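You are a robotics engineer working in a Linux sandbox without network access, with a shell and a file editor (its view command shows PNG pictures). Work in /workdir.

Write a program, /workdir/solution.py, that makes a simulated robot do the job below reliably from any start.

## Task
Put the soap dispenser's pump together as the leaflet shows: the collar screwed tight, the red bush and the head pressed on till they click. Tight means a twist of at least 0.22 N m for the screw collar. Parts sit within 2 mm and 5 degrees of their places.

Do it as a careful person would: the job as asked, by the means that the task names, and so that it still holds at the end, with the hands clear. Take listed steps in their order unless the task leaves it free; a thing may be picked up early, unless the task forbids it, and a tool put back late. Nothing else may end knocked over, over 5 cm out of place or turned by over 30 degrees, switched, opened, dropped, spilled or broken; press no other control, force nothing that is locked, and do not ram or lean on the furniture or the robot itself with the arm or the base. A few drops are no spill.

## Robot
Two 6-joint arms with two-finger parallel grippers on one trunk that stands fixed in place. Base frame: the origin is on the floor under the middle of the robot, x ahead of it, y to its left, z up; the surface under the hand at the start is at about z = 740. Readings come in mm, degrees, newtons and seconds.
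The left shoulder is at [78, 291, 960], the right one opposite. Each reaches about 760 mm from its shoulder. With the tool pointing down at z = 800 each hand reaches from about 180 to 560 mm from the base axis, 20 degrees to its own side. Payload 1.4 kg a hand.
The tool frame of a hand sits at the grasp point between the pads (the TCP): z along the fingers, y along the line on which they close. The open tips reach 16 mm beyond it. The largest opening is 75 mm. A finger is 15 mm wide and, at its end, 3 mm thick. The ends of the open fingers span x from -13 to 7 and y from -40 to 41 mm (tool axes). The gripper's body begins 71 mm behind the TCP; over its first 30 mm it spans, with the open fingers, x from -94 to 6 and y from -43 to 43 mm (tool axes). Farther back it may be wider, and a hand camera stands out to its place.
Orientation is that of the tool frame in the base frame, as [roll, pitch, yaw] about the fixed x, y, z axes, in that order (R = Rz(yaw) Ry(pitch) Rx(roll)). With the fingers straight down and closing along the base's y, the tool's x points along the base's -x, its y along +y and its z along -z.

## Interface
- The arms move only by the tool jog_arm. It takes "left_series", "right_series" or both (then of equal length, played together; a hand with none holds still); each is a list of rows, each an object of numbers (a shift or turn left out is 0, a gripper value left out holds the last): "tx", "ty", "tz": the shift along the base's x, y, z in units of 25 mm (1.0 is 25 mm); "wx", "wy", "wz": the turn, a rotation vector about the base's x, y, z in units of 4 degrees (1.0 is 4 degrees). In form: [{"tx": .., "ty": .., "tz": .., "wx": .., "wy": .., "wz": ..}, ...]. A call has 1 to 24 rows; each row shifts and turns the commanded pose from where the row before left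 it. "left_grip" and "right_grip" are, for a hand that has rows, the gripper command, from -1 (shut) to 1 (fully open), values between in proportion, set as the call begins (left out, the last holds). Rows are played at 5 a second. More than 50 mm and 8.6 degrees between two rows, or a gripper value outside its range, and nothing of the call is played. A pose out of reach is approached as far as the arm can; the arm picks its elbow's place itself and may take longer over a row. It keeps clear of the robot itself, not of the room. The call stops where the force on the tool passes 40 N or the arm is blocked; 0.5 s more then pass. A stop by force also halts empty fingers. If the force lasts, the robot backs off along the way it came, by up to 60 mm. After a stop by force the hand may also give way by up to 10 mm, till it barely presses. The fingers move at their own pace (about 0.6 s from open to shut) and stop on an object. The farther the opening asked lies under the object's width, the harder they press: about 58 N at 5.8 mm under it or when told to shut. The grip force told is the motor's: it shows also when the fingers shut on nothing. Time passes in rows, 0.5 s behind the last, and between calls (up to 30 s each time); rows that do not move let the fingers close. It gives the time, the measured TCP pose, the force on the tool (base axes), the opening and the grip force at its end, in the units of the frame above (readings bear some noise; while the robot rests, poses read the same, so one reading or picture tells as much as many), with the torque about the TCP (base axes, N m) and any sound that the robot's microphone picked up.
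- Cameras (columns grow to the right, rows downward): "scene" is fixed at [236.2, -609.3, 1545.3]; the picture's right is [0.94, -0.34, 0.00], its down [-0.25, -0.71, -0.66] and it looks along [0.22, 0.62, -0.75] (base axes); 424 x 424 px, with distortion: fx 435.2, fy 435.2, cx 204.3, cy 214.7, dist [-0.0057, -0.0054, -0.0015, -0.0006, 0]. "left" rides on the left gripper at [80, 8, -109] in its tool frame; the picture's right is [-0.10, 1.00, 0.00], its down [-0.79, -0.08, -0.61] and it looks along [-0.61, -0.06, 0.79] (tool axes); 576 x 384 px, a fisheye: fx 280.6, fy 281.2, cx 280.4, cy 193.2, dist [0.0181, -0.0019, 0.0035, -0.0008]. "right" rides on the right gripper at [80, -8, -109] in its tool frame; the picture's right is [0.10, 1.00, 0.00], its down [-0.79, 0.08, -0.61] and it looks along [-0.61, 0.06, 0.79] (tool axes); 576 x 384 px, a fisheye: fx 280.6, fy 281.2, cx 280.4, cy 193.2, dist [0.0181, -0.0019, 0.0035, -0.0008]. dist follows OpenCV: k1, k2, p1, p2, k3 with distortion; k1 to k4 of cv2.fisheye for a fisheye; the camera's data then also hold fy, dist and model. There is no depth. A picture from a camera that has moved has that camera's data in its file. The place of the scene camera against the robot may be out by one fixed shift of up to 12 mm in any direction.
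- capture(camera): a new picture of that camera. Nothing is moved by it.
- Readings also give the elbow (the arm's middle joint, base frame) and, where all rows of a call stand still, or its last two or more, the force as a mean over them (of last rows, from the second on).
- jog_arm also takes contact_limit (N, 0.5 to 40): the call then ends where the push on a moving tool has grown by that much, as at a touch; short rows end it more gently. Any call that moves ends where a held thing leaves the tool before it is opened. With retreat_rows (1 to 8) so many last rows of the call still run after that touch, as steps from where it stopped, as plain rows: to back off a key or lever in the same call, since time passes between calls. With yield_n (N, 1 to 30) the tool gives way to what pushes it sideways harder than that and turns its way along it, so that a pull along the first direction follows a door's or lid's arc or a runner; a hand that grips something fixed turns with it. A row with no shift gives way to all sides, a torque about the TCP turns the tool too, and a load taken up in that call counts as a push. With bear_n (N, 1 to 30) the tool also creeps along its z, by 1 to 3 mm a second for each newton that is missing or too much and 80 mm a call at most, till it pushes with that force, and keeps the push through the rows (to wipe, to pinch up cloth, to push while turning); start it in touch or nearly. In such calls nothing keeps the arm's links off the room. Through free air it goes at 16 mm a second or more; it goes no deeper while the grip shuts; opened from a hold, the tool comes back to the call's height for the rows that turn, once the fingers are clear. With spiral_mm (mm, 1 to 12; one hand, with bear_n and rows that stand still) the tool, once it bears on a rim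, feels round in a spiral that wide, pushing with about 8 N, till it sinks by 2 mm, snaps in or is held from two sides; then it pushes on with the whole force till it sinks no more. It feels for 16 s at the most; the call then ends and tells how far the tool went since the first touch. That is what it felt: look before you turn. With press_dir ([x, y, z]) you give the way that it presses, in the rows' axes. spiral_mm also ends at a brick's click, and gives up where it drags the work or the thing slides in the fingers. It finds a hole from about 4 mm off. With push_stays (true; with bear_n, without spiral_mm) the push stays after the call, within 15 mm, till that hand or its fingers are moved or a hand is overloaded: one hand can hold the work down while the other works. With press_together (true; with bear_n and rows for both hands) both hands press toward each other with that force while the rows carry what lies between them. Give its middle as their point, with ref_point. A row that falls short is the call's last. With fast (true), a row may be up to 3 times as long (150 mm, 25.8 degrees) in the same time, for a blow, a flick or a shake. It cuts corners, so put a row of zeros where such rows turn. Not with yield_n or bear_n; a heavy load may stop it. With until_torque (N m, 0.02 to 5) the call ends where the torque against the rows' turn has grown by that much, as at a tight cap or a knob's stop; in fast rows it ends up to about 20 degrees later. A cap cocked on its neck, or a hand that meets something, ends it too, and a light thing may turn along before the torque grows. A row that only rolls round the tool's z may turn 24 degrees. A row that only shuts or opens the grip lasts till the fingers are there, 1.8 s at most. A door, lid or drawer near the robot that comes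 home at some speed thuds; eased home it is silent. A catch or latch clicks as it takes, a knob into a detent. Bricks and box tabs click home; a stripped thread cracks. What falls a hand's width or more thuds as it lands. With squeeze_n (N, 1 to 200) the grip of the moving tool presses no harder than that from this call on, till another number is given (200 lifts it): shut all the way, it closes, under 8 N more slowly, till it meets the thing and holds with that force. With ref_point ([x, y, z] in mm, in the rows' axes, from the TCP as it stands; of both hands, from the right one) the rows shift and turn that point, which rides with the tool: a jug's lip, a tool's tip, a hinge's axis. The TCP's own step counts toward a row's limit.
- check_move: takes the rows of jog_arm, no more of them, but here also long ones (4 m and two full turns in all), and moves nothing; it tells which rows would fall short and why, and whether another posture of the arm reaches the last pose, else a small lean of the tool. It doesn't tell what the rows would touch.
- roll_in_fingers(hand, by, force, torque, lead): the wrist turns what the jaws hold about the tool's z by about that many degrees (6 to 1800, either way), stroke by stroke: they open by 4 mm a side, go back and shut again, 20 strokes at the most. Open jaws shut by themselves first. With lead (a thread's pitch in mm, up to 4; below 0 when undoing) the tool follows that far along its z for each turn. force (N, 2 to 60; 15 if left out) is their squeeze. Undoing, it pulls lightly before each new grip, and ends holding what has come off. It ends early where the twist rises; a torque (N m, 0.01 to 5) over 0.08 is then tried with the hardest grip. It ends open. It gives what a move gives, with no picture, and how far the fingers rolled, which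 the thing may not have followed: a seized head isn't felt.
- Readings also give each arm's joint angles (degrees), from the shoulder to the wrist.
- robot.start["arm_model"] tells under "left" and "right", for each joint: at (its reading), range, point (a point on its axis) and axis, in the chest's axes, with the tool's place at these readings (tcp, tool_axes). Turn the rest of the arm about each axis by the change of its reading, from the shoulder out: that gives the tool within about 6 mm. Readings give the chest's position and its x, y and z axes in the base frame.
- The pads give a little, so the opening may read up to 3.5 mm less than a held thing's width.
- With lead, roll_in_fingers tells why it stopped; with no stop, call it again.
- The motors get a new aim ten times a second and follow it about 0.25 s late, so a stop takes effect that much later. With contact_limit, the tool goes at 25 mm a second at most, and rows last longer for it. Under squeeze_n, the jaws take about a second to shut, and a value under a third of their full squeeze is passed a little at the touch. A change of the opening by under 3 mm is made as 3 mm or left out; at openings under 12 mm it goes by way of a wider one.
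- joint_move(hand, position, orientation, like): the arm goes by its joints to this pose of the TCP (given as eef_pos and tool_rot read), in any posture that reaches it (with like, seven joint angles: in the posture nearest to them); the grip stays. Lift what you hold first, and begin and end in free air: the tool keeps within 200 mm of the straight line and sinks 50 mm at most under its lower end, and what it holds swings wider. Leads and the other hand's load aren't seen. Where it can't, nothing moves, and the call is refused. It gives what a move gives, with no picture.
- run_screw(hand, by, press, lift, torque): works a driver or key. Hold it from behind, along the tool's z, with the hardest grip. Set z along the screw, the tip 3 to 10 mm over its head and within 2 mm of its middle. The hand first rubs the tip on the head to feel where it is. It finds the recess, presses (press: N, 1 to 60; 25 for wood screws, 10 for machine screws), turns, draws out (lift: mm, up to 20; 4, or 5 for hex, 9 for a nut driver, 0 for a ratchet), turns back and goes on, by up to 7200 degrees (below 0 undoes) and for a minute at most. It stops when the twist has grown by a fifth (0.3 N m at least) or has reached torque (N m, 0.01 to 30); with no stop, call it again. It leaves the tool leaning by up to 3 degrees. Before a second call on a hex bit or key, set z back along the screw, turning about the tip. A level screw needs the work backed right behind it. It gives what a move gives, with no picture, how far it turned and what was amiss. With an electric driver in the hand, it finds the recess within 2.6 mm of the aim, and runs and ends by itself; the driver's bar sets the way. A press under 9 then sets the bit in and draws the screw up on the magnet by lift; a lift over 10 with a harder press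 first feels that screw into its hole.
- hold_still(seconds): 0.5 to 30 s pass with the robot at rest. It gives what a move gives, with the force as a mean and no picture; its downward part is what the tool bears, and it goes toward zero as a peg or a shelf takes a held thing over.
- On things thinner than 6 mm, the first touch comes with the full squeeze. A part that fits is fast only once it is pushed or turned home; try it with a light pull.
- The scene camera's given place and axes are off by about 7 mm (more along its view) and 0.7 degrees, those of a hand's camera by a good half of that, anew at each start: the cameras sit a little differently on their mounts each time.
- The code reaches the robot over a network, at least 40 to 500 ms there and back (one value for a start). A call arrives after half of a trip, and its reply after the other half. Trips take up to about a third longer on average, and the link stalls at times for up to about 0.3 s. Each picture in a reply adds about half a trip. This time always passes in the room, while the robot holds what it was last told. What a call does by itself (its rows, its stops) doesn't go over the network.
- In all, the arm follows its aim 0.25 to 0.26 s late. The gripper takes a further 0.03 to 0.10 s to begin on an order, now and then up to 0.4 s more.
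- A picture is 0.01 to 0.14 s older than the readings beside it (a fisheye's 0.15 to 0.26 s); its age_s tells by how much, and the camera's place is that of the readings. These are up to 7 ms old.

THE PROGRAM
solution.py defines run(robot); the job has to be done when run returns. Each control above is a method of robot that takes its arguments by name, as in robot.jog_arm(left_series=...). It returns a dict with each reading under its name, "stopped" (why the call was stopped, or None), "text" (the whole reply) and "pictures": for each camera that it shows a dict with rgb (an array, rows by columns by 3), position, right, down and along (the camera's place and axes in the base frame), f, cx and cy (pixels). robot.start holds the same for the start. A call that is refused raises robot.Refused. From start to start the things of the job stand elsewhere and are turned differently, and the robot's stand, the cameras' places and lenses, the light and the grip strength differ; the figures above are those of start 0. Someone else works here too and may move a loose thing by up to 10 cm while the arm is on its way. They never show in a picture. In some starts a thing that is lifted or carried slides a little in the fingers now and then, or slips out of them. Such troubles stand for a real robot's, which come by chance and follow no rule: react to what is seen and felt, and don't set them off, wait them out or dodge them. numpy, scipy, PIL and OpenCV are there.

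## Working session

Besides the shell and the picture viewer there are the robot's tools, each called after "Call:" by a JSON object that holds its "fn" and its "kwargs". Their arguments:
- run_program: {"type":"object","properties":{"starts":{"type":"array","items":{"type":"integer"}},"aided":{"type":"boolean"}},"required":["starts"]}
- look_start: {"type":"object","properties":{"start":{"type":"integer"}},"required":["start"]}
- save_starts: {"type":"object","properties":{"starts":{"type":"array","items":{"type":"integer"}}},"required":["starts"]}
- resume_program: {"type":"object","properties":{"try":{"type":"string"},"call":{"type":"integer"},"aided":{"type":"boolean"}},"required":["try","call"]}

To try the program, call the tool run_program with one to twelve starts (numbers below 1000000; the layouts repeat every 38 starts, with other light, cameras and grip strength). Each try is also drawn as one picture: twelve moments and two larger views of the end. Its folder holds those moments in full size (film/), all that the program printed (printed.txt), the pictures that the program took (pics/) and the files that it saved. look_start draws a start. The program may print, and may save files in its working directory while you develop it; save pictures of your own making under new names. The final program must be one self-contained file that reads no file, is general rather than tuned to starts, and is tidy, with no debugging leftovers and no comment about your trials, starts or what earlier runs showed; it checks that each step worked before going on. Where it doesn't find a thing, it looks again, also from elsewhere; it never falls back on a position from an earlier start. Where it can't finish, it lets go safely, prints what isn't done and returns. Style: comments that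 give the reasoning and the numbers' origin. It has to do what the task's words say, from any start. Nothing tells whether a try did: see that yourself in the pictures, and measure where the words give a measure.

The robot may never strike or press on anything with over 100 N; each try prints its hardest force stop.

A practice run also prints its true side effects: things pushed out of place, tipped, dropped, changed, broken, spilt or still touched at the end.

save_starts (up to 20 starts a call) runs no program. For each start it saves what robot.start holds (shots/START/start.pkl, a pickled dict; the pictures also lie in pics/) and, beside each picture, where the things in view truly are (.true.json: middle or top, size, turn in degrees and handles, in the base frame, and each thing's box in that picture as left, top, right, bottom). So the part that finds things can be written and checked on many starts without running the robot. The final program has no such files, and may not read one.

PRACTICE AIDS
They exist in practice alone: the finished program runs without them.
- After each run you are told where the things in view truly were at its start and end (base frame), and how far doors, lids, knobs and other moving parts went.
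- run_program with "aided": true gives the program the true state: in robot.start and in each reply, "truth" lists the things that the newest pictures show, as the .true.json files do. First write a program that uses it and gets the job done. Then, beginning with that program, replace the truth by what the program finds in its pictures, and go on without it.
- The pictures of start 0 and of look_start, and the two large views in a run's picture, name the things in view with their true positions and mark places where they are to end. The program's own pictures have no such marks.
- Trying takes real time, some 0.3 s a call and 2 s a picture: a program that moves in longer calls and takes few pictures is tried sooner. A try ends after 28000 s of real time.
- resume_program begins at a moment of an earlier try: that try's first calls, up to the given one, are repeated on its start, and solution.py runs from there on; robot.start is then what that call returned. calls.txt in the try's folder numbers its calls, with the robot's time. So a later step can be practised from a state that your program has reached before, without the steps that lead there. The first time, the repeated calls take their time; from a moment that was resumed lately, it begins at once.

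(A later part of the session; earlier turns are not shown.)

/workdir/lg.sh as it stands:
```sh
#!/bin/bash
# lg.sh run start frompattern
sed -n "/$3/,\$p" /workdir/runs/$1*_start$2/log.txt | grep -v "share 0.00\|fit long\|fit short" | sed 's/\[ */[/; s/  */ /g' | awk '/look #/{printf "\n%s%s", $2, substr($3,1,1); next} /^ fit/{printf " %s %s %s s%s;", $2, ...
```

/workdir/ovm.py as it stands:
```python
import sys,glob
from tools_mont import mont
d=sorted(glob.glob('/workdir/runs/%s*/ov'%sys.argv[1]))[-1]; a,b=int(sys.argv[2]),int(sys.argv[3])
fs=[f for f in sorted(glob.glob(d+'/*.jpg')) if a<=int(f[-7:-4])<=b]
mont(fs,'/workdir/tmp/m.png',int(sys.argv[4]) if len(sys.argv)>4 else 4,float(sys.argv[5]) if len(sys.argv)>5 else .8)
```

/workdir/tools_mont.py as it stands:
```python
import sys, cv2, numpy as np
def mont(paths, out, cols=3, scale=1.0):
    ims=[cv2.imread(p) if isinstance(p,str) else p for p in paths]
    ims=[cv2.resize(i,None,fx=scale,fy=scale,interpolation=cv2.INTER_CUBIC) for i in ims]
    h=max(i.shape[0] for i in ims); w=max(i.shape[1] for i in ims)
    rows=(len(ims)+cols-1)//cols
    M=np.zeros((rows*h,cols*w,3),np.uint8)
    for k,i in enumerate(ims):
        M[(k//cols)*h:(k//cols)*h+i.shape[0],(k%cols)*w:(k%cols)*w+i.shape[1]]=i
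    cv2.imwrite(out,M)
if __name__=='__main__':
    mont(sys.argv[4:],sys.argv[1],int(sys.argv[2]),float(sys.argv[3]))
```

Call:
{"fn": "run_program", "kwargs": {"starts": [4,16], "aided": true}}

```text
start 4: the program ran to its end; ended at 4013 s after 3403 calls; force stops 0; side effects: pump bottle is still touched; pump seal is still touched; picture: runs/018_start4/film.png
truly, at the start (base frame, mm): soap dispenser middle [516.0, -29.0, 811.0], turned 96.0 degrees; seal ring middle [569.0, -213.0, 745.0], turned 28.0 degrees; pump barrel middle [554.0, 174.0, 780.0], turned 119.0 degrees; dip tube middle [448.0, -413.0, 789.0], turned -83.0 degrees; valve ball middle [354.0, 80.0, 746.0], turned 103.0 degrees; pump spring middle [379.0, -86.0, 758.0], turned -132.0 degrees; pump piston middle [441.0, -350.0, 785.0], turned -83.0 degrees; guide bush middle [436.0, 31.0, 747.0], turned 68.0 degrees; screw collar middle [559.0, -126.0, 751.0], turned -116.0 degrees; pump head middle [478.0, 106.0, 765.0], turned 52.0 degrees; drying board middle [434.0, -286.0, 777.0], turned -83.0 degrees; drying board middle [436.0, 173.0, 771.0], turned -88.0 degrees
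truly, at the end (base frame, mm): soap dispenser middle [341.0, -10.0, 811.0], turned 102.0 degrees; seal ring middle [341.0, -10.0, 881.0], turned 62.0 degrees; pump barrel middle [554.0, 174.0, 780.0], turned 119.0 degrees; dip tube middle [448.0, -413.0, 789.0], turned -83.0 degrees; valve ball middle [354.0, 80.0, 746.0], turned 103.0 degrees; pump spring middle [379.0, -86.0, 758.0], turned -132.0 degrees; pump piston middle [441.0, -350.0, 785.0], turned -83.0 degrees; guide bush middle [436.0, 31.0, 747.0], turned 68.0 degrees; screw collar middle [559.0, -126.0, 751.0], turned -116.0 degrees; pump head middle [478.0, 106.0, 765.0], turned 52.0 degrees; drying board middle [436.0, 173.0, 771.0], turned -88.0 degrees; drying board middle [434.0, -286.0, 777.0], turned -83.0 degrees; leaflet middle [734.0, -112.0, 873.0], turned -85.0 degrees
FAILED , in insert
    lower(arm, R, host, free)
    ~~~~~^^^^^^^^^^^^^^^^^^^^
  File "solution.py", line 1384, in lower
    raise Trouble('the %s is stuck' % arm.load)
<run_path>.Trouble: the ring is stuck

start 16: the program ran to its end; ended at 269 s after 184 calls; force stops 0; side effects: pump spring is still touched; picture: runs/018_start16/film.png
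truly, at the start (base frame, mm): soap dispenser middle [532.0, 15.0, 811.0], turned -86.0 degrees; seal ring middle [415.0, -35.0, 745.0], turned -110.0 degrees; pump barrel middle [460.0, 367.0, 780.0], turned 98.0 degrees; dip tube middle [460.0, -398.0, 789.0], turned -90.0 degrees; valve ball middle [367.0, 272.0, 746.0], turned 18.0 degrees; pump spring middle [534.0, -378.0, 758.0], turned -132.0 degrees; pump piston middle [461.0, -334.0, 785.0], turned -90.0 degrees; guide bush middle [366.0, -207.0, 747.0], turned -112.0 degrees; screw collar middle [498.0, -209.0, 763.0], turned 11.0 degrees; pump head middle [378.0, 24.0, 753.0], turned -91.0 degrees; drying board middle [455.0, 200.0, 771.0], turned -90.0 degrees; drying board middle [461.0, -270.0, 777.0], turned -90.0 degrees
truly, at the end (base frame, mm): soap dispenser middle [308.0, -6.0, 811.0], turned -104.0 degrees; seal ring middle [308.0, -7.0, 881.0], turned -106.0 degrees; pump barrel middle [308.0, -7.0, 858.0], turned 40.0 degrees; pump spring middle [307.0, -7.0, 921.0], turned -73.0 degrees; pump piston middle [461.0, -334.0, 785.0], turned -90.0 degrees; guide bush middle [366.0, -207.0, 747.0], turned -112.0 degrees; screw collar middle [498.0, -209.0, 763.0], turned 11.0 degrees; pump head middle [378.0, 24.0, 753.0], turned -91.0 degrees; drying board middle [455.0, 200.0, 771.0], turned -90.0 degrees; drying board middle [461.0, -270.0, 777.0], turned -90.0 degrees
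FAILED ^^^^^^^^^^^^^
  File "solution.py", line 1361, in enter
    raise Trouble('the %s and the %s are not both in sight' % (name, host))
<run_path>.Trouble: the spring and the barrel are not both in sight
```

```bash
cd /workdir; ./lg.sh 018 4 "^pick ring" | head -18; ./lg.sh 018 16 "^pick ring" | head -110; python3 ovm.py 018_start16 22 70 9 .42
```

```text
pick ring right opening 46.8 pitch 20
#13r ring 197 0.99 s2.5;
#14r ring 217 0.98 s1.7;
#15r ring 228 0.99 s0.8;
 at grip True [-0.43 -0.1 -0.48 -0.05 0.56 -1.8 ]
 shut 23.5 0.7
#16r ring 183 0.95 s0.7;
 in hand [-0.11 0.08 0.65 -0.19 -0.02 -27.59] 23.5
#17l ring 68 0.94 s1.9; bottle 193 0.95 s1.1;
#18r ring 183 0.91 s1.4; bottle 432 0.80 s2.0;
#19l ring 75 0.87 s1.0; bottle 171 0.92 s0.3;
#20r ring 185 0.94 s0.7; bottle 430 0.81 s0.8;
 lined up True [0.06 0.03 1.85] tilt 0.2 sd [0.28 0.38 0.27 0.28 0.13 2.63]
 dipped [-0.35 0.08 -0.52] [-0.4 -0.7 1.3]
 lower [0.45 0.45 2.15] [1.8 2.4 2. ]
 lower [0.76 0.75 2.26] [1.1 1.9 6. ]
 lower [0.63 0.6 2.15] [-1.6 -0.8 2.1]

pick ring right opening 46.8 pitch 10
#13r ring 197 0.96 s2.1; bottle 258 0.79 s3.7;
#14r ring 213 0.97 s1.6; bottle 238 0.72 s1.9; bottle* 238 0.72 s1.1;
#15r ring 235 0.97 s1.8;
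 at grip True [-0.53 0.09 -0.32 -0.07 -0. 2.12]
 shut 25.1 1.0
#16r ring 199 0.98 s3.5;
 in hand [-1.46 0.16 1.67 0.68 0.47 151.57] 25.1
#17l ring 56 0.86 s1.0; bottle 307 0.83 s2.2;
#18r ring 199 0.93 s0.9; bottle 426 0.81 s1.6;
#19l ring 60 0.94 s0.4; bottle 286 0.82 s1.3;
#20r ring 199 0.94 s1.1; bottle 400 0.80 s0.8;
 lined up True [0.07 0.2 2.43] tilt 0.6 sd [0.3 0.42 0.26 0.28 0.15 2.54]
 dipped [-0.49 -0.57 -1.49] [-1.4 -1.5 -0.3]
 lower [-0.06 0.36 0.11] [1.6 1.4 1.3]
 in [-0.06 0.36 0.11] [1.6 1.4 1.3]
#21l ring 35 0.71 s0.4; ring* 37 0.75 s0.5; bottle 262 0.74 s1.3; bottle* 259 0.76 s1.2;
#22l ring 95 0.97 s1.1; bottle 254 0.78 s0.8;
#23r ring 200 0.99 s1.7; bottle 337 0.72 s1.3; bottle* 350 0.73 s1.9;
 seated [-0.47 -0.55 135.96] tilt 0.4
 ring belief [307.14 -5.94 881.29] tilt 0.4 sd [0.33 0.31 0.16] truth [307.0, -6.0, 881.0] 0 [876.0, 886.0]
 bottle belief [307.68 -6.59 811.33] tilt 0.1 sd [0.3 0.25 0.09] truth [308.0, -6.0, 811.0] 0 [740.0, 882.0]
pick barrel left opening 45.5 pitch 10
#24l barrel 271 0.93 s0.8;
#25l barrel 301 0.85 s0.9;
#26l barrel 316 0.88 s1.2;
 at grip True [0.43 -0.53 -0.5 -0.08 0.5 -0.33]
 shut 31.2 15.4
#27l barrel 313 0.90 s3.1;
 in hand [-0.04 0.11 0.68 0.8 -0.03 0.45] 31.2
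#28r barrel 137 0.86 s1.4; ring 103 0.96 s3.7; bottle 245 0.78 s1.2;
#29l barrel 314 0.79 s0.4; ring 115 0.88 s3.0; bottle 307 0.70 s2.2; bottle* 308 0.70 s0.4;
#30r barrel 138 0.89 s1.5; ring 88 0.93 s1.1; bottle 245 0.79 s1.1;
#31l barrel 315 0.79 s0.8; ring 107 0.88 s1.3; bottle 315 0.71 s1.9; bottle* 312 0.73 s0.4;
 lined up True [0.35 -0.48 3.54] tilt 0.1 sd [0.4 0.22 0.17 0.17 0.16 6.34]
 dipped [-0.03 0.04 -2.14] [-4. 3.4 -1.8]
 lower [0.24 -0.32 51.75] [ 2.6 -3.5 1.7]
 lower [-0.47 0.44 38.48] [ 1.9 -3.5 0.2]
 lower [-0.12 0.1 22.86] [ 2.5 -2.5 0.6]
 lower [-0.04 0.01 5.12] [ 1.5 -0.5 1.1]
 lower [-0.09 0.05 0.2 ] [-0.6 0. 2.2]
 in [-0.09 0.05 0.2 ] [-0.6 0. 2.2]
#32r barrel 31 0.51 s2.6; barrel* 107 0.12 s2.4; bottle 241 0.80 s2.2;
#33r barrel 143 0.95 s2.2; bottle 241 0.81 s2.0;
#34l barrel 223 0.93 s2.5; bottle 344 0.72 s1.4; bottle* 344 0.72 s1.2;
 seated [-0.21 0.25 77.6 ] tilt 0.7
 barrel belief [308.31 -6.74 857.95] tilt 0.7 sd [0.4 0.4 0.16] truth [308.0, -7.0, 858.0] 0 [818.0, 898.0]
 bottle belief [307.69 -6.54 811.36] tilt 0.1 sd [0.3 0.25 0.09] truth [308.0, -6.0, 811.0] 0 [740.0, 882.0]
pick tube right opening 30 pitch 10
#35r tube 107 0.97 s0.9;
#36r tube 117 0.96 s1.0;
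#37r tube 123 0.92 s0.6;
 at grip True [-0.51 0.09 -0.57 0.28 -0.02 0.43]
 shut 14.8 15.3
#38r tube 161 0.92 s2.7;
 in hand [-0.33 1.49 0.96 0.44 0.04 -0.51] 14.8
#39l tube 100 0.96 s2.7; barrel 134 0.93 s2.2; bottle 217 0.79 s0.7;
#40r tube 162 0.89 s1.6; barrel 185 0.95 s2.3; bottle 278 0.74 s0.8; bottle* 278 0.71 s0.5;
#41l tube 101 0.96 s1.4; barrel 140 0.94 s0.4; bottle 220 0.75 s0.7;
#42r tube 163 0.91 s1.2; barrel 191 0.94 s1.1; bottle 284 0.70 s0.8; bottle* 281 0.70 s0.5;
 lined up True [-0.04 0.03 2.08] tilt 0.6 sd [0.43 0.34 0.26 0.18 0.18 6.36]
 dipped [-0.63 -0.77 -1.55] [-1.2 -1.9 -0.8]
#43l tube 25 0.76 s0.6; barrel 127 0.86 s1.6; bottle 217 0.77 s2.0;
#44r tube 117 0.90 s0.8; barrel 193 0.94 s1.7; bottle 330 0.71 s1.1; bottle* 337 0.73 s0.8;
#45l tube 20 0.70 s1.2; tube* 20 0.75 s0.7; barrel 124 0.87 s1.3; bottle 218 0.79 s1.6;
#46r tube 114 0.86 s0.5; barrel 190 0.90 s1.2; bottle 336 0.71 s1.3; bottle* 338 0.73 s2.7;
 lined up True [0.41 0.55 2.17] tilt 0.1 sd [0.39 0.26 0.17 0.15 0.14 6.36]
 dipped [-0.78 -0.97 -1.57] [-1. -2.1 0.6]
 in [-0.78 -0.97 0.43] [-1. -2.1 0.6]
#47l bottle 218 0.79 s1.8;
#48l bottle 215 0.78 s1.9;
#49r bottle 335 0.69 s5.3; bottle* 336 0.69 s2.1;
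 seated [0.13 0.82 22.3 ] tilt 0.7
 tube belief [308. -6.74 797.63] tilt 0.7 sd [0.82 0.84 1.51] truth [309.0, -7.0, 799.0] 0 [764.0, 834.0]
 bottle belief [307.14 -6.52 811.33] tilt 0.7 sd [0.7 0.68 0.21] truth [308.0, -6.0, 811.0] 0 [740.0, 882.0]
pick ball left opening 26 pitch 10
#50l ball 29 1.00 s1.6;
#51l ball 34 0.97 s2.2;
#52l ball 33 1.00 s2.1;
 at grip True [-0.3 0.63 0.24 -0.31 -0.24 0.01]
 shut 11.0 9.4
#53l ball 27 0.85 s0.8;
 in hand [-0.25 -0.04 -0.06 0.02 -0.13 -0.03] 11.0
#54r barrel 144 0.92 s1.1; bottle 218 0.81 s2.1;
#55l ball 27 0.96 s0.4; barrel 189 0.85 s2.2; bottle 336 0.67 s4.0; bottle* 344 0.66 s2.3;
#56r barrel 126 0.89 s1.9; bottle 212 0.82 s1.6;
#57l ball 29 0.93 s1.3; barrel 190 0.81 s0.9; bottle 328 0.68 s1.0; bottle* 334 0.70 s1.2;
 lined up True [0.39 -0.6 2.85] tilt 0.4 sd [0.42 0.39 0.43 1.02 1.46 6.87]
 dipped [0.81 -1.1 2.49] [0. 0.3 1.1]
 lower [-0.56 -0.21 0.27] [ 1.5 -2.4 2.7]
 in [-0.56 -0.21 0.27] [ 1.5 -2.4 2.7]
#58r bottle 213 0.81 s1.5;
#59r bottle 213 0.79 s1.5;
#60l bottle 332 0.73 s1.4; bottle* 324 0.72 s0.9;
 seated [0.32 0.96 89.3 ] tilt 0.1
 ball belief [307.87 -6.41 835.52] tilt 0.1 sd [0.66 0.66 1.51] truth [307.0, -7.0, 835.0] 8 [828.0, 842.0]
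 bottle belief [307.04 -5.91 811.21] tilt 0.1 sd [0.49 0.49 0.2 ] truth [308.0, -6.0, 811.0] 0 [740.0, 882.0]
pick spring right opening 31 pitch 10
#61r spring 67 0.87 s1.4;
#62r spring 79 0.75 s1.2; spring* 79 0.75 s0.6;
#63r spring 86 0.88 s1.8;
 at grip True [-0.11 -0.07 -0.45 0.26 0.32 -0.71]
 shut 16.0 6.9
#64r spring 87 0.63 s2.2; spring* 65 0.38 s3.4;
 in hand [-1.21 0.48 0.93 -0.43 1.84 0.76] 16.0
#65l spring 43 0.49 s4.4; spring* 45 0.51 s1.9; barrel 126 0.91 s1.6; bottle 212 0.77 s1.8;
#66r spring 86 0.29 s2.0; spring* 74 0.14 s2.0; barrel 196 0.97 s2.8; bottle 329 0.73 s2.4; bottle* 333 0.73 s3.6;
Traceback (most recent call last):
 File "solution.py", line 1504, in run
```

View /workdir/tmp/m.png

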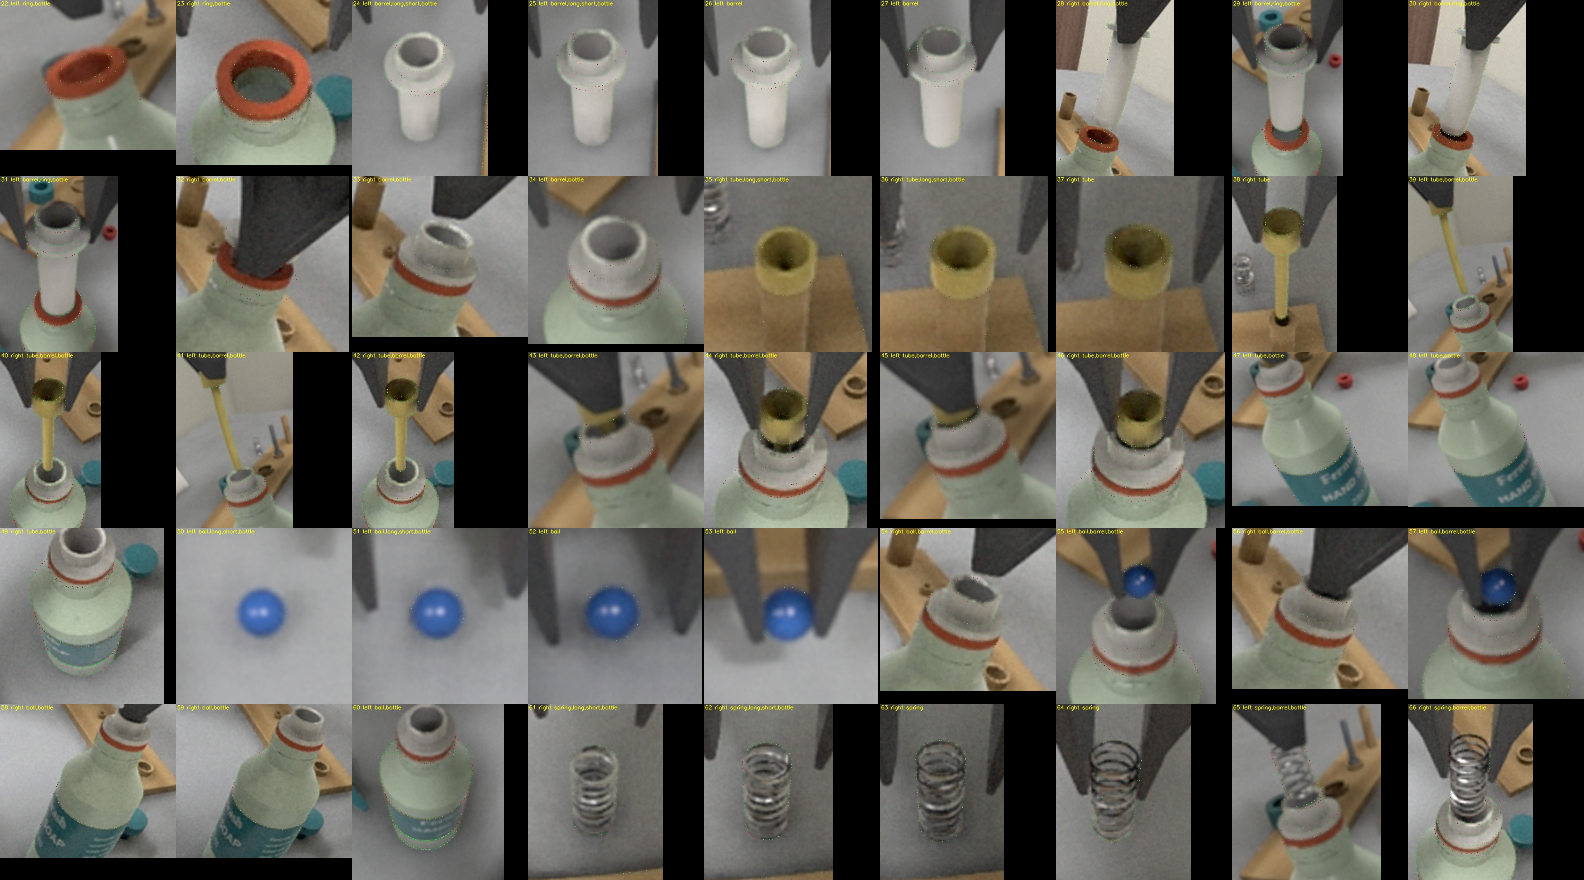

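```bash
cd /workdir; ls; wc -l src/*.py
```

```text
build.py
dev_hooks.py
dev_setup.py
exp1.py
exp2.py
exp3.py
exp4.py
lg.sh
ovm.py
pics
rep.py
runs
shots
solution.py
src
start0
tmp
tools_dev.py
tools_fake.py
tools_mont.py
tools_plot.py
tools_shape.py
tools_truth.py
v0.py
x0.py
zoom.py
   81 src/a_geometry.py
  167 src/b_solids.py
   64 src/c_parts.py
  218 src/d_view.py
  198 src/e_belief.py
  168 src/f_arm.py
  149 src/g_room.py
  106 src/h_eyes.py
  165 src/j_hands.py
   97 src/k_fit.py
 1413 total
```

```bash
cd /workdir; cat src/a_geometry.py src/b_solids.py src/c_parts.py
```

```text
import copy

import cv2
import numpy as np
from scipy.spatial import ConvexHull
from scipy.spatial.distance import cdist

# ======================================================================================
# Geometry.  Millimetres and degrees throughout; a pose is a 4 x 4 matrix.
# ======================================================================================

EX, EY, EZ = np.eye(3)


def norm(v):
    return np.linalg.norm(v, axis=-1)


def unit(v):
    return v / (norm(v)[..., None] + 1e-12)


def turn(vector):
    """Rotation matrix of a rotation vector."""
    return cv2.Rodrigues(np.radians(np.asarray(vector, float)))[0]


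def turn_vector(R):
    """Rotation vector of a rotation matrix (OpenCV's own rounds small turns to zero)."""
    sine = np.array([R[2, 1] - R[1, 2], R[0, 2] - R[2, 0], R[1, 0] - R[0, 1]]) / 2
    cosine = (np.trace(R) - 1) / 2
    if cosine < -0.9:
        return np.degrees(cv2.Rodrigues(np.ascontiguousarray(R))[0].ravel())
    return unit(sine) * np.degrees(np.arctan2(norm(sine), cosine))


def angle(a, b):
    return np.degrees(np.arctan2(norm(np.cross(a, b)), np.sum(a * b, -1)))


def swing(a, b):
    """The least rotation that takes direction a to direction b."""
    axis = np.cross(a, b)
    if norm(axis) < 1e-9:
        axis = np.cross(a, EX if abs(a[0]) < 0.9 else EY)
    return turn(unit(axis) * angle(a, b))


def pose(place=(0, 0, 0), R=np.eye(3)):
    T = np.eye(4)
    T[:3, :3], T[:3, 3] = R, place
    return T


def inverse(T):
    return pose(-T[:3, :3].T @ T[:3, 3], T[:3, :3].T)


def carry(T, points):
    return np.asarray(points, float) @ T[:3, :3].T + T[:3, 3]


def nudge(T, step):
    """T after a small step (shift, rotation vector) in its own axes."""
    return T @ pose(step[:3], turn(step[3:]))


def gap(A, B):
    """The step that nudges A to B."""
    D = inverse(A) @ B
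    return np.r_[D[:3, 3], turn_vector(D[:3, :3])]


def shifted(T, shift):
    return pose(shift) @ T


def slopes(function, size, h=1e-3):
    """Jacobian at zero of a function of `size` numbers."""
    at_zero = function(np.zeros(size))
    return np.array([function(h * e) - at_zero for e in np.eye(size)]).T / h


# ======================================================================================
# Solids: what a body of known shape looks like from a given eye, and what it hides.
# ======================================================================================

# An outline is a table with one row per point: its place, the edge's direction, the way
# out of the body (zero on a crease, which has the body on both sides), and the length of
# edge that the point stands for.
PLACE, ALONG, OUTWARD, LENGTH = slice(0, 3), slice(3, 6), slice(6, 9), 9
SKIN = 0.3          # a sight line has to go this deep into a body to count as blocked


class Solid:
    """Subclasses give `edges` (place, direction, the two face normals, length, convexity), and
    a ball that holds the body (`middle`, `extent`)."""

    def sharp_outline(self, eye):
        place, along, first, second, length, convex = self.edges
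        sight = eye - place
        faces = np.sum(first * sight, 1) > 0, np.sum(second * sight, 1) > 0
        rim = (faces[0] ^ faces[1]) & convex
        crease = faces[0] & faces[1] & (np.sum(first * second, 1) < 0.8)
        return np.c_[place, along, (first + second) * rim[:, None], length][rim | crease]

    def outline(self, eye):
        return self.sharp_outline(eye)


class Round(Solid):
    """A body turned about z.  The profile (radius, height) runs counter-clockwise."""

    CELLS = 8       # cells per mm of the table that says what lies inside

    def __init__(self, colour, profile, at=(0, 0, 0)):
        self.colour, self.at = colour, np.array(at, float)
        self.profile = V = np.array(profile, float)
        self.sides = np.roll(V, -1, 0) - V
        self.normals = unit(self.sides[:, ::-1] * [1, -1])
        self.low, self.high, self.radius = V[:, 1].min(), V[:, 1].max(), V[:, 0].max()
        rows = []
        for i, (r, z) in enumerate(V):
            count = int(2 * np.pi * r / 0.6)
            a = (np.arange(count) + 0.5) * 2 * np.pi / max(count, 1)
            out, one = np.c_[np.cos(a), np.sin(a), 0 * a], np.ones(count)
            m, n = self.normals[i - 1], self.normals[i]
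            rows.append((self.at + r * out + z * EZ, np.cross(EZ, out), m[0] * out + m[1] * EZ,
                         n[0] * out + n[1] * EZ, 0.6 * one, (m[0] * n[1] > m[1] * n[0]) & (one > 0)))
        self.edges = [np.concatenate(column) for column in zip(*rows)]
        self.middle = self.at + (self.low + self.high) / 2 * EZ
        self.extent = np.hypot(self.radius, (self.high - self.low) / 2)
        cells = np.zeros((int((self.high - self.low + 2) * self.CELLS),
                          int((self.radius + 1) * self.CELLS)), np.uint8)
        corners = (V - [0, self.low - 1]) * self.CELLS * 16
        cv2.fillPoly(cells, [corners.round().astype(np.int32)], 1, shift=4)
        self.cells = cv2.erode(cells, np.ones((2 * round(SKIN * self.CELLS) + 1,) * 2, np.uint8)) > 0

    def outline(self, eye):
        """The sharp edges, and the two lines where the sight grazes each outer wall."""
        rows = [self.sharp_outline(eye)]
        e = eye - self.at
        for (r, z), side, n in zip(self.profile, self.sides, self.normals):
            cosine = (r - n[1] * (e[2] - z) / n[0]) / (norm(e[:2]) + 1e-9) if n[0] > 1e-3 else 2
            if abs(cosine) >= 1:
                continue
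            count = max(1, int(norm(side) / 0.6))
            share = (np.arange(count)[:, None] + 0.5) / count
            for a in np.arctan2(e[1], e[0]) + np.arccos(cosine) * np.array([1, -1]):
                out = np.array([np.cos(a), np.sin(a), 0])
                along = side[0] * out + side[1] * EZ
                rest = np.r_[unit(along), n[0] * out + n[1] * EZ, norm(side) / count]
                rows.append(np.c_[self.at + r * out + z * EZ + share * along, np.tile(rest, (count, 1))])
        return np.vstack(rows)

    def blocks(self, points, eye):
        """Which of the points this body hides: the sight lines are walked through its hull."""
        P, D = points - self.at, unit(eye - points)
        a, b = np.sum(D[:, :2] ** 2, 1) + 1e-9, np.sum(P[:, :2] * D[:, :2], 1)
        root = np.sqrt(np.maximum(b * b - a * (np.sum(P[:, :2] ** 2, 1) - self.radius ** 2), 0))
        ends = np.sort((np.array([[self.low], [self.high]]) - P[:, 2]) / (D[:, 2] + 1e-9), 0)
        near = np.maximum(np.maximum((-b - root) / a, ends[0]), 0)
        far = np.minimum(np.minimum((root - b) / a, ends[1]), norm(eye - points))
        hit = far > near
        if hit.any():
            span = (far - near)[hit]
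            steps = near[hit, None] + span[:, None] * np.linspace(0, 1, int(span.max() / 0.8) + 3)
            Q = P[hit, None] + D[hit, None] * steps[..., None]
            i = ((Q[..., 2] - self.low + 1) * self.CELLS + 0.5).astype(int)
            j = (np.hypot(Q[..., 0], Q[..., 1]) * self.CELLS + 0.5).astype(int)
            hit[hit] = self.cells[i, j].any(1)
        return hit

    def distance(self, points):
        P = points - self.at
        d = np.c_[norm(P[:, :2]), P[:, 2]][:, None] - self.profile
        share = np.clip(np.sum(d * self.sides, 2) / np.sum(self.sides ** 2, 1), 0, 1)
        return norm(d - share[..., None] * self.sides).min(1)


class Block(Solid):
    """The convex hull of some corners."""

    def __init__(self, colour, corners, spacing=1.0):
        self.colour, self.corners = colour, np.array(corners, float)
        self.middle = self.corners.mean(0)
        self.extent = norm(self.corners - self.middle).max()
        hull = ConvexHull(self.corners)
        self.planes = np.unique(hull.equations.round(6), axis=0)
        rows = []
        for i, (triangle, neighbours) in enumerate(zip(hull.simplices, hull.neighbors)):
            for k, j in enumerate(neighbours):
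                first, second = hull.equations[[i, j], :3]
                if i < j and first @ second < 0.9999:
                    a, b = self.corners[np.delete(triangle, k)]
                    count = max(1, int(norm(b - a) / spacing))
                    share = (np.arange(count)[:, None] + 0.5) / count
                    rest = unit(b - a), first, second, norm(b - a) / count, True
                    rows.append([a + share * (b - a)] + [np.repeat([v], count, 0) for v in rest])
        self.edges = [np.concatenate(column) for column in zip(*rows)]

    def blocks(self, points, eye):
        start = points @ self.planes[:, :3].T + self.planes[:, 3] + SKIN
        end = self.planes[:, :3] @ eye + self.planes[:, 3] + SKIN
        crossing = start / (start - end + 1e-12)
        enters = np.where(start > 0, np.where(end > 0, 2, crossing), 0).max(1)
        leaves = np.where((start <= 0) & (end > 0), crossing, 1).min(1)
        return enters < leaves

    def distance(self, points):
        return (points @ self.planes[:, :3].T + self.planes[:, 3]).max(-1)


class Squashed(Solid):
    """A soft solid, flattened along its y to a share of its width."""

    def __init__(self, solid, share):
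        self.solid, self.scale = solid, np.array([1, share, 1])
        self.colour, self.middle, self.extent = solid.colour, solid.middle, solid.extent

    def outline(self, eye):
        rows = self.solid.outline(eye / self.scale)
        return rows * np.r_[self.scale, self.scale, 1 / self.scale, 1]

    def blocks(self, points, eye):
        return self.solid.blocks(points / self.scale, eye / self.scale)


def box(colour, xs, ys, zs, spacing=1.0):
    return Block(colour, [(x, y, z) for x in xs for y in ys for z in zs], spacing)


def cup(colour, outer, inner, low, high, at=(0, 0, 0)):
    return Round(colour, [(inner, low), (outer, low), (outer, high), (inner, high)], at)


def hidden(points, eye, bodies):
    """Which points the bodies [(solids, pose)] hide from the eye."""
    out = np.zeros(len(points), bool)
    for solids, T in bodies:
        back = inverse(T)
        P, e = carry(back, points), carry(back, eye)
        sight = unit(P - e)
        for solid in solids:
            near = ~out & (norm(np.cross(sight, solid.middle - e)) < solid.extent)
            if near.any():
                out[near] = solid.blocks(P[near], e)
    return out


# ======================================================================================
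# The things of the job.
# ======================================================================================
DIM = dict(
    ring=dict(R=16.4, H=9.9, zf=5.9, rs=12.9, c=0.8, zc=2., ri=11.3),
    barrel=dict(R=16, H=80.2, r=10.8, ri=8.75, z1=68.7, z2=71.8, c=2.1, zc=4.),
    tube=dict(R=8.1, H=70, z=60, r=3, ri=6.5),
    ball=dict(R=6),
    spring=dict(R=8.0, H=36),
    piston=dict(R=8.0, H=66.8, z=12.1, r=4.7, c=.3, ct=1.0),
    bush=dict(R=10.6, H=15, z=5.8, rs=8.2, ri=5.2, c=.6),
    collar=dict(R=20.6, H=22.5, ri=11.7, t=2.1),
    head=dict(R=15.9, H=24.5, z=15.3, zc=11.7, r=8, L=41.2, w0=6.6, w1=3.55, a0=17.8, a1=17.4, b0=22.8, b1=22.6),
    bottle=dict(R=30, H=142, z1=105.7, z2=124.2, r=16.5, ri=13.25, l1=34.2, l2=89.2, c=2.),
    long=dict(L=160, W=44.2, rs=7, rp=11.8, hp=20, rr=16.3, hr=19.6, rg=5.3, hg=25.6),
    short=dict(L=128, W=44.2, rb=13.7, ra=5, ha=18, rg=4.4, hg=31.4, rh=11.3, hh=20),
)
def make(name, **over):
    p = type('P', (), {**DIM[name], **over})
    if name == 'ring':
        return [Round('orange', [(p.ri, 0), (p.rs - p.c, 0), (p.rs, p.zc), (p.rs, p.zf), (p.R, p.zf), (p.R, p.H), (p.ri, p.H)])]
    if name == 'barrel':
        return [Round('white', [(4, 0), (p.r - p.c, 0), (p.r, p.zc), (p.r, p.z1), (p.R, p.z1), (p.R, p.z2), (p.r, p.z2), (p.r, p.H), (p.ri, p.H), (p.ri, 6), (4, 2)])]
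    if name == 'tube':
        return [Round('yellow', [(0, 0), (p.r, 0), (p.r, p.z), (p.R, p.z), (p.R, p.H), (p.ri, p.H), (2, p.H - 6), (0, p.H - 6)])]
    if name == 'ball':
        return [Round('blue', [(p.R * np.sin(a), p.R * (1 - np.cos(a))) for a in np.linspace(0, np.pi, 19)])]
    if name == 'spring':
        return [Round('steel', [(0, 0), (p.R, 0), (p.R, p.H), (0, p.H)])]
    if name == 'piston':
        return [Round('grey', [(0, 0), (p.R - p.c, 0), (p.R, p.c), (p.R, p.z - p.c), (p.R - p.c, p.z), (p.r, p.z), (p.r, p.H - p.ct), (p.r - p.ct, p.H), (0, p.H)])]
    if name == 'bush':
        return [Round('crimson', [(p.ri + 1, 0), (p.rs - p.c, 0), (p.rs, p.c), (p.rs, p.z), (p.R, p.z), (p.R, p.H), (p.ri, p.H), (p.ri, 1)])]
    if name == 'collar':
        return [Round('teal', [(17.5, 0), (p.R, 0), (p.R, p.H), (p.ri, p.H), (p.ri, p.H - p.t), (17.5, p.H - p.t)])]
    if name == 'head':
        return [Round('teal', [(5, 0), (p.r, 0), (p.r, p.zc), (p.R, p.z), (p.R, p.H), (0, p.H), (0, 12), (5, 12)]),
                Block('teal', [(y, s * w, z) for s in (1, -1) for w, y, z in ((p.w0, 13, p.a0), (p.w0, 13, p.b0), (p.w1, p.L, p.a1), (p.w1, p.L, p.b1))])]
    if name == 'bottle':
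        return [Round('green', [(0, 0), (p.R - p.c, 0), (p.R, p.c), (p.R, p.l1), (0, p.l1)]),
                Round('teal', [(0, p.l1), (p.R + .1, p.l1), (p.R + .1, p.l2), (0, p.l2)]),
                Round('green', [(0, p.l2), (p.R, p.l2), (p.R, p.z1), (p.r, p.z2), (p.r, p.H), (p.ri, p.H), (p.ri, 100), (0, 100)])]
    if name == 'long':
        return [box('wood', (-p.L, p.L), (-p.W, p.W), (0, 12), 2), cup('wood', p.rs, 4, 12, 74, (128, 0, 0)), cup('wood', p.rp, p.rp - 2.5, 12, p.hp, (64, 0, 0)),
                cup('wood', p.rr, p.rr - 2.5, 12, p.hr), cup('wood', p.rg, 0, 12, p.hg, (-64, 0, 0))]
    if name == 'short':
        return [box('wood', (-p.L, p.L), (-p.W, p.W), (0, 12), 2), cup('wood', p.rb, p.rb - 2.5, 12, 62, (-96, 0, 0)), cup('wood', p.ra, p.ra - 2, 12, p.ha, (-32, 0, 0)),
                cup('wood', p.rg, 0, 12, p.hg, (32, 0, 0)), cup('wood', p.rh, p.rh - 2.5, 12, p.hh, (96, 0, 0))]
SHAPES = {name: make(name) for name in DIM}
SHAPES['leaflet'] = [Block('white', [(x, y, z) for y in (-210, 210) for x, z in ((0, 0), (193, 0), (133, 265))], 4)]


def gripper(opening):
    """The fingers (a tip and a root each) and, last, the body behind them, in the tool's frame.
    A section gives z, the edge towards the camera and the far edge (x), inner and outer face (y)."""
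    sections = [(15.1, 6.9, -5.9, -0.1, 2.6), (-12.9, 7.9, -29.6, 0.7, 6.8), (-58, 9.5, -67.8, 2.1, 23.7)]
    rings = [[(near, inner, z), (near, outer, z), (far, inner, z), (far, inner + 2, z)]
             for z, near, far, inner, outer in sections]
    fingers = [Block('black', (np.array(a + b) + [0, opening / 2, 0]) * [1, side, 1])
               for a, b in zip(rings, rings[1:]) for side in (1, -1)]
    reach = max(45, opening / 2 + 26)
    return fingers + [box('black', (-94, 11), (-reach, reach), (-130, -53), 20)]
```

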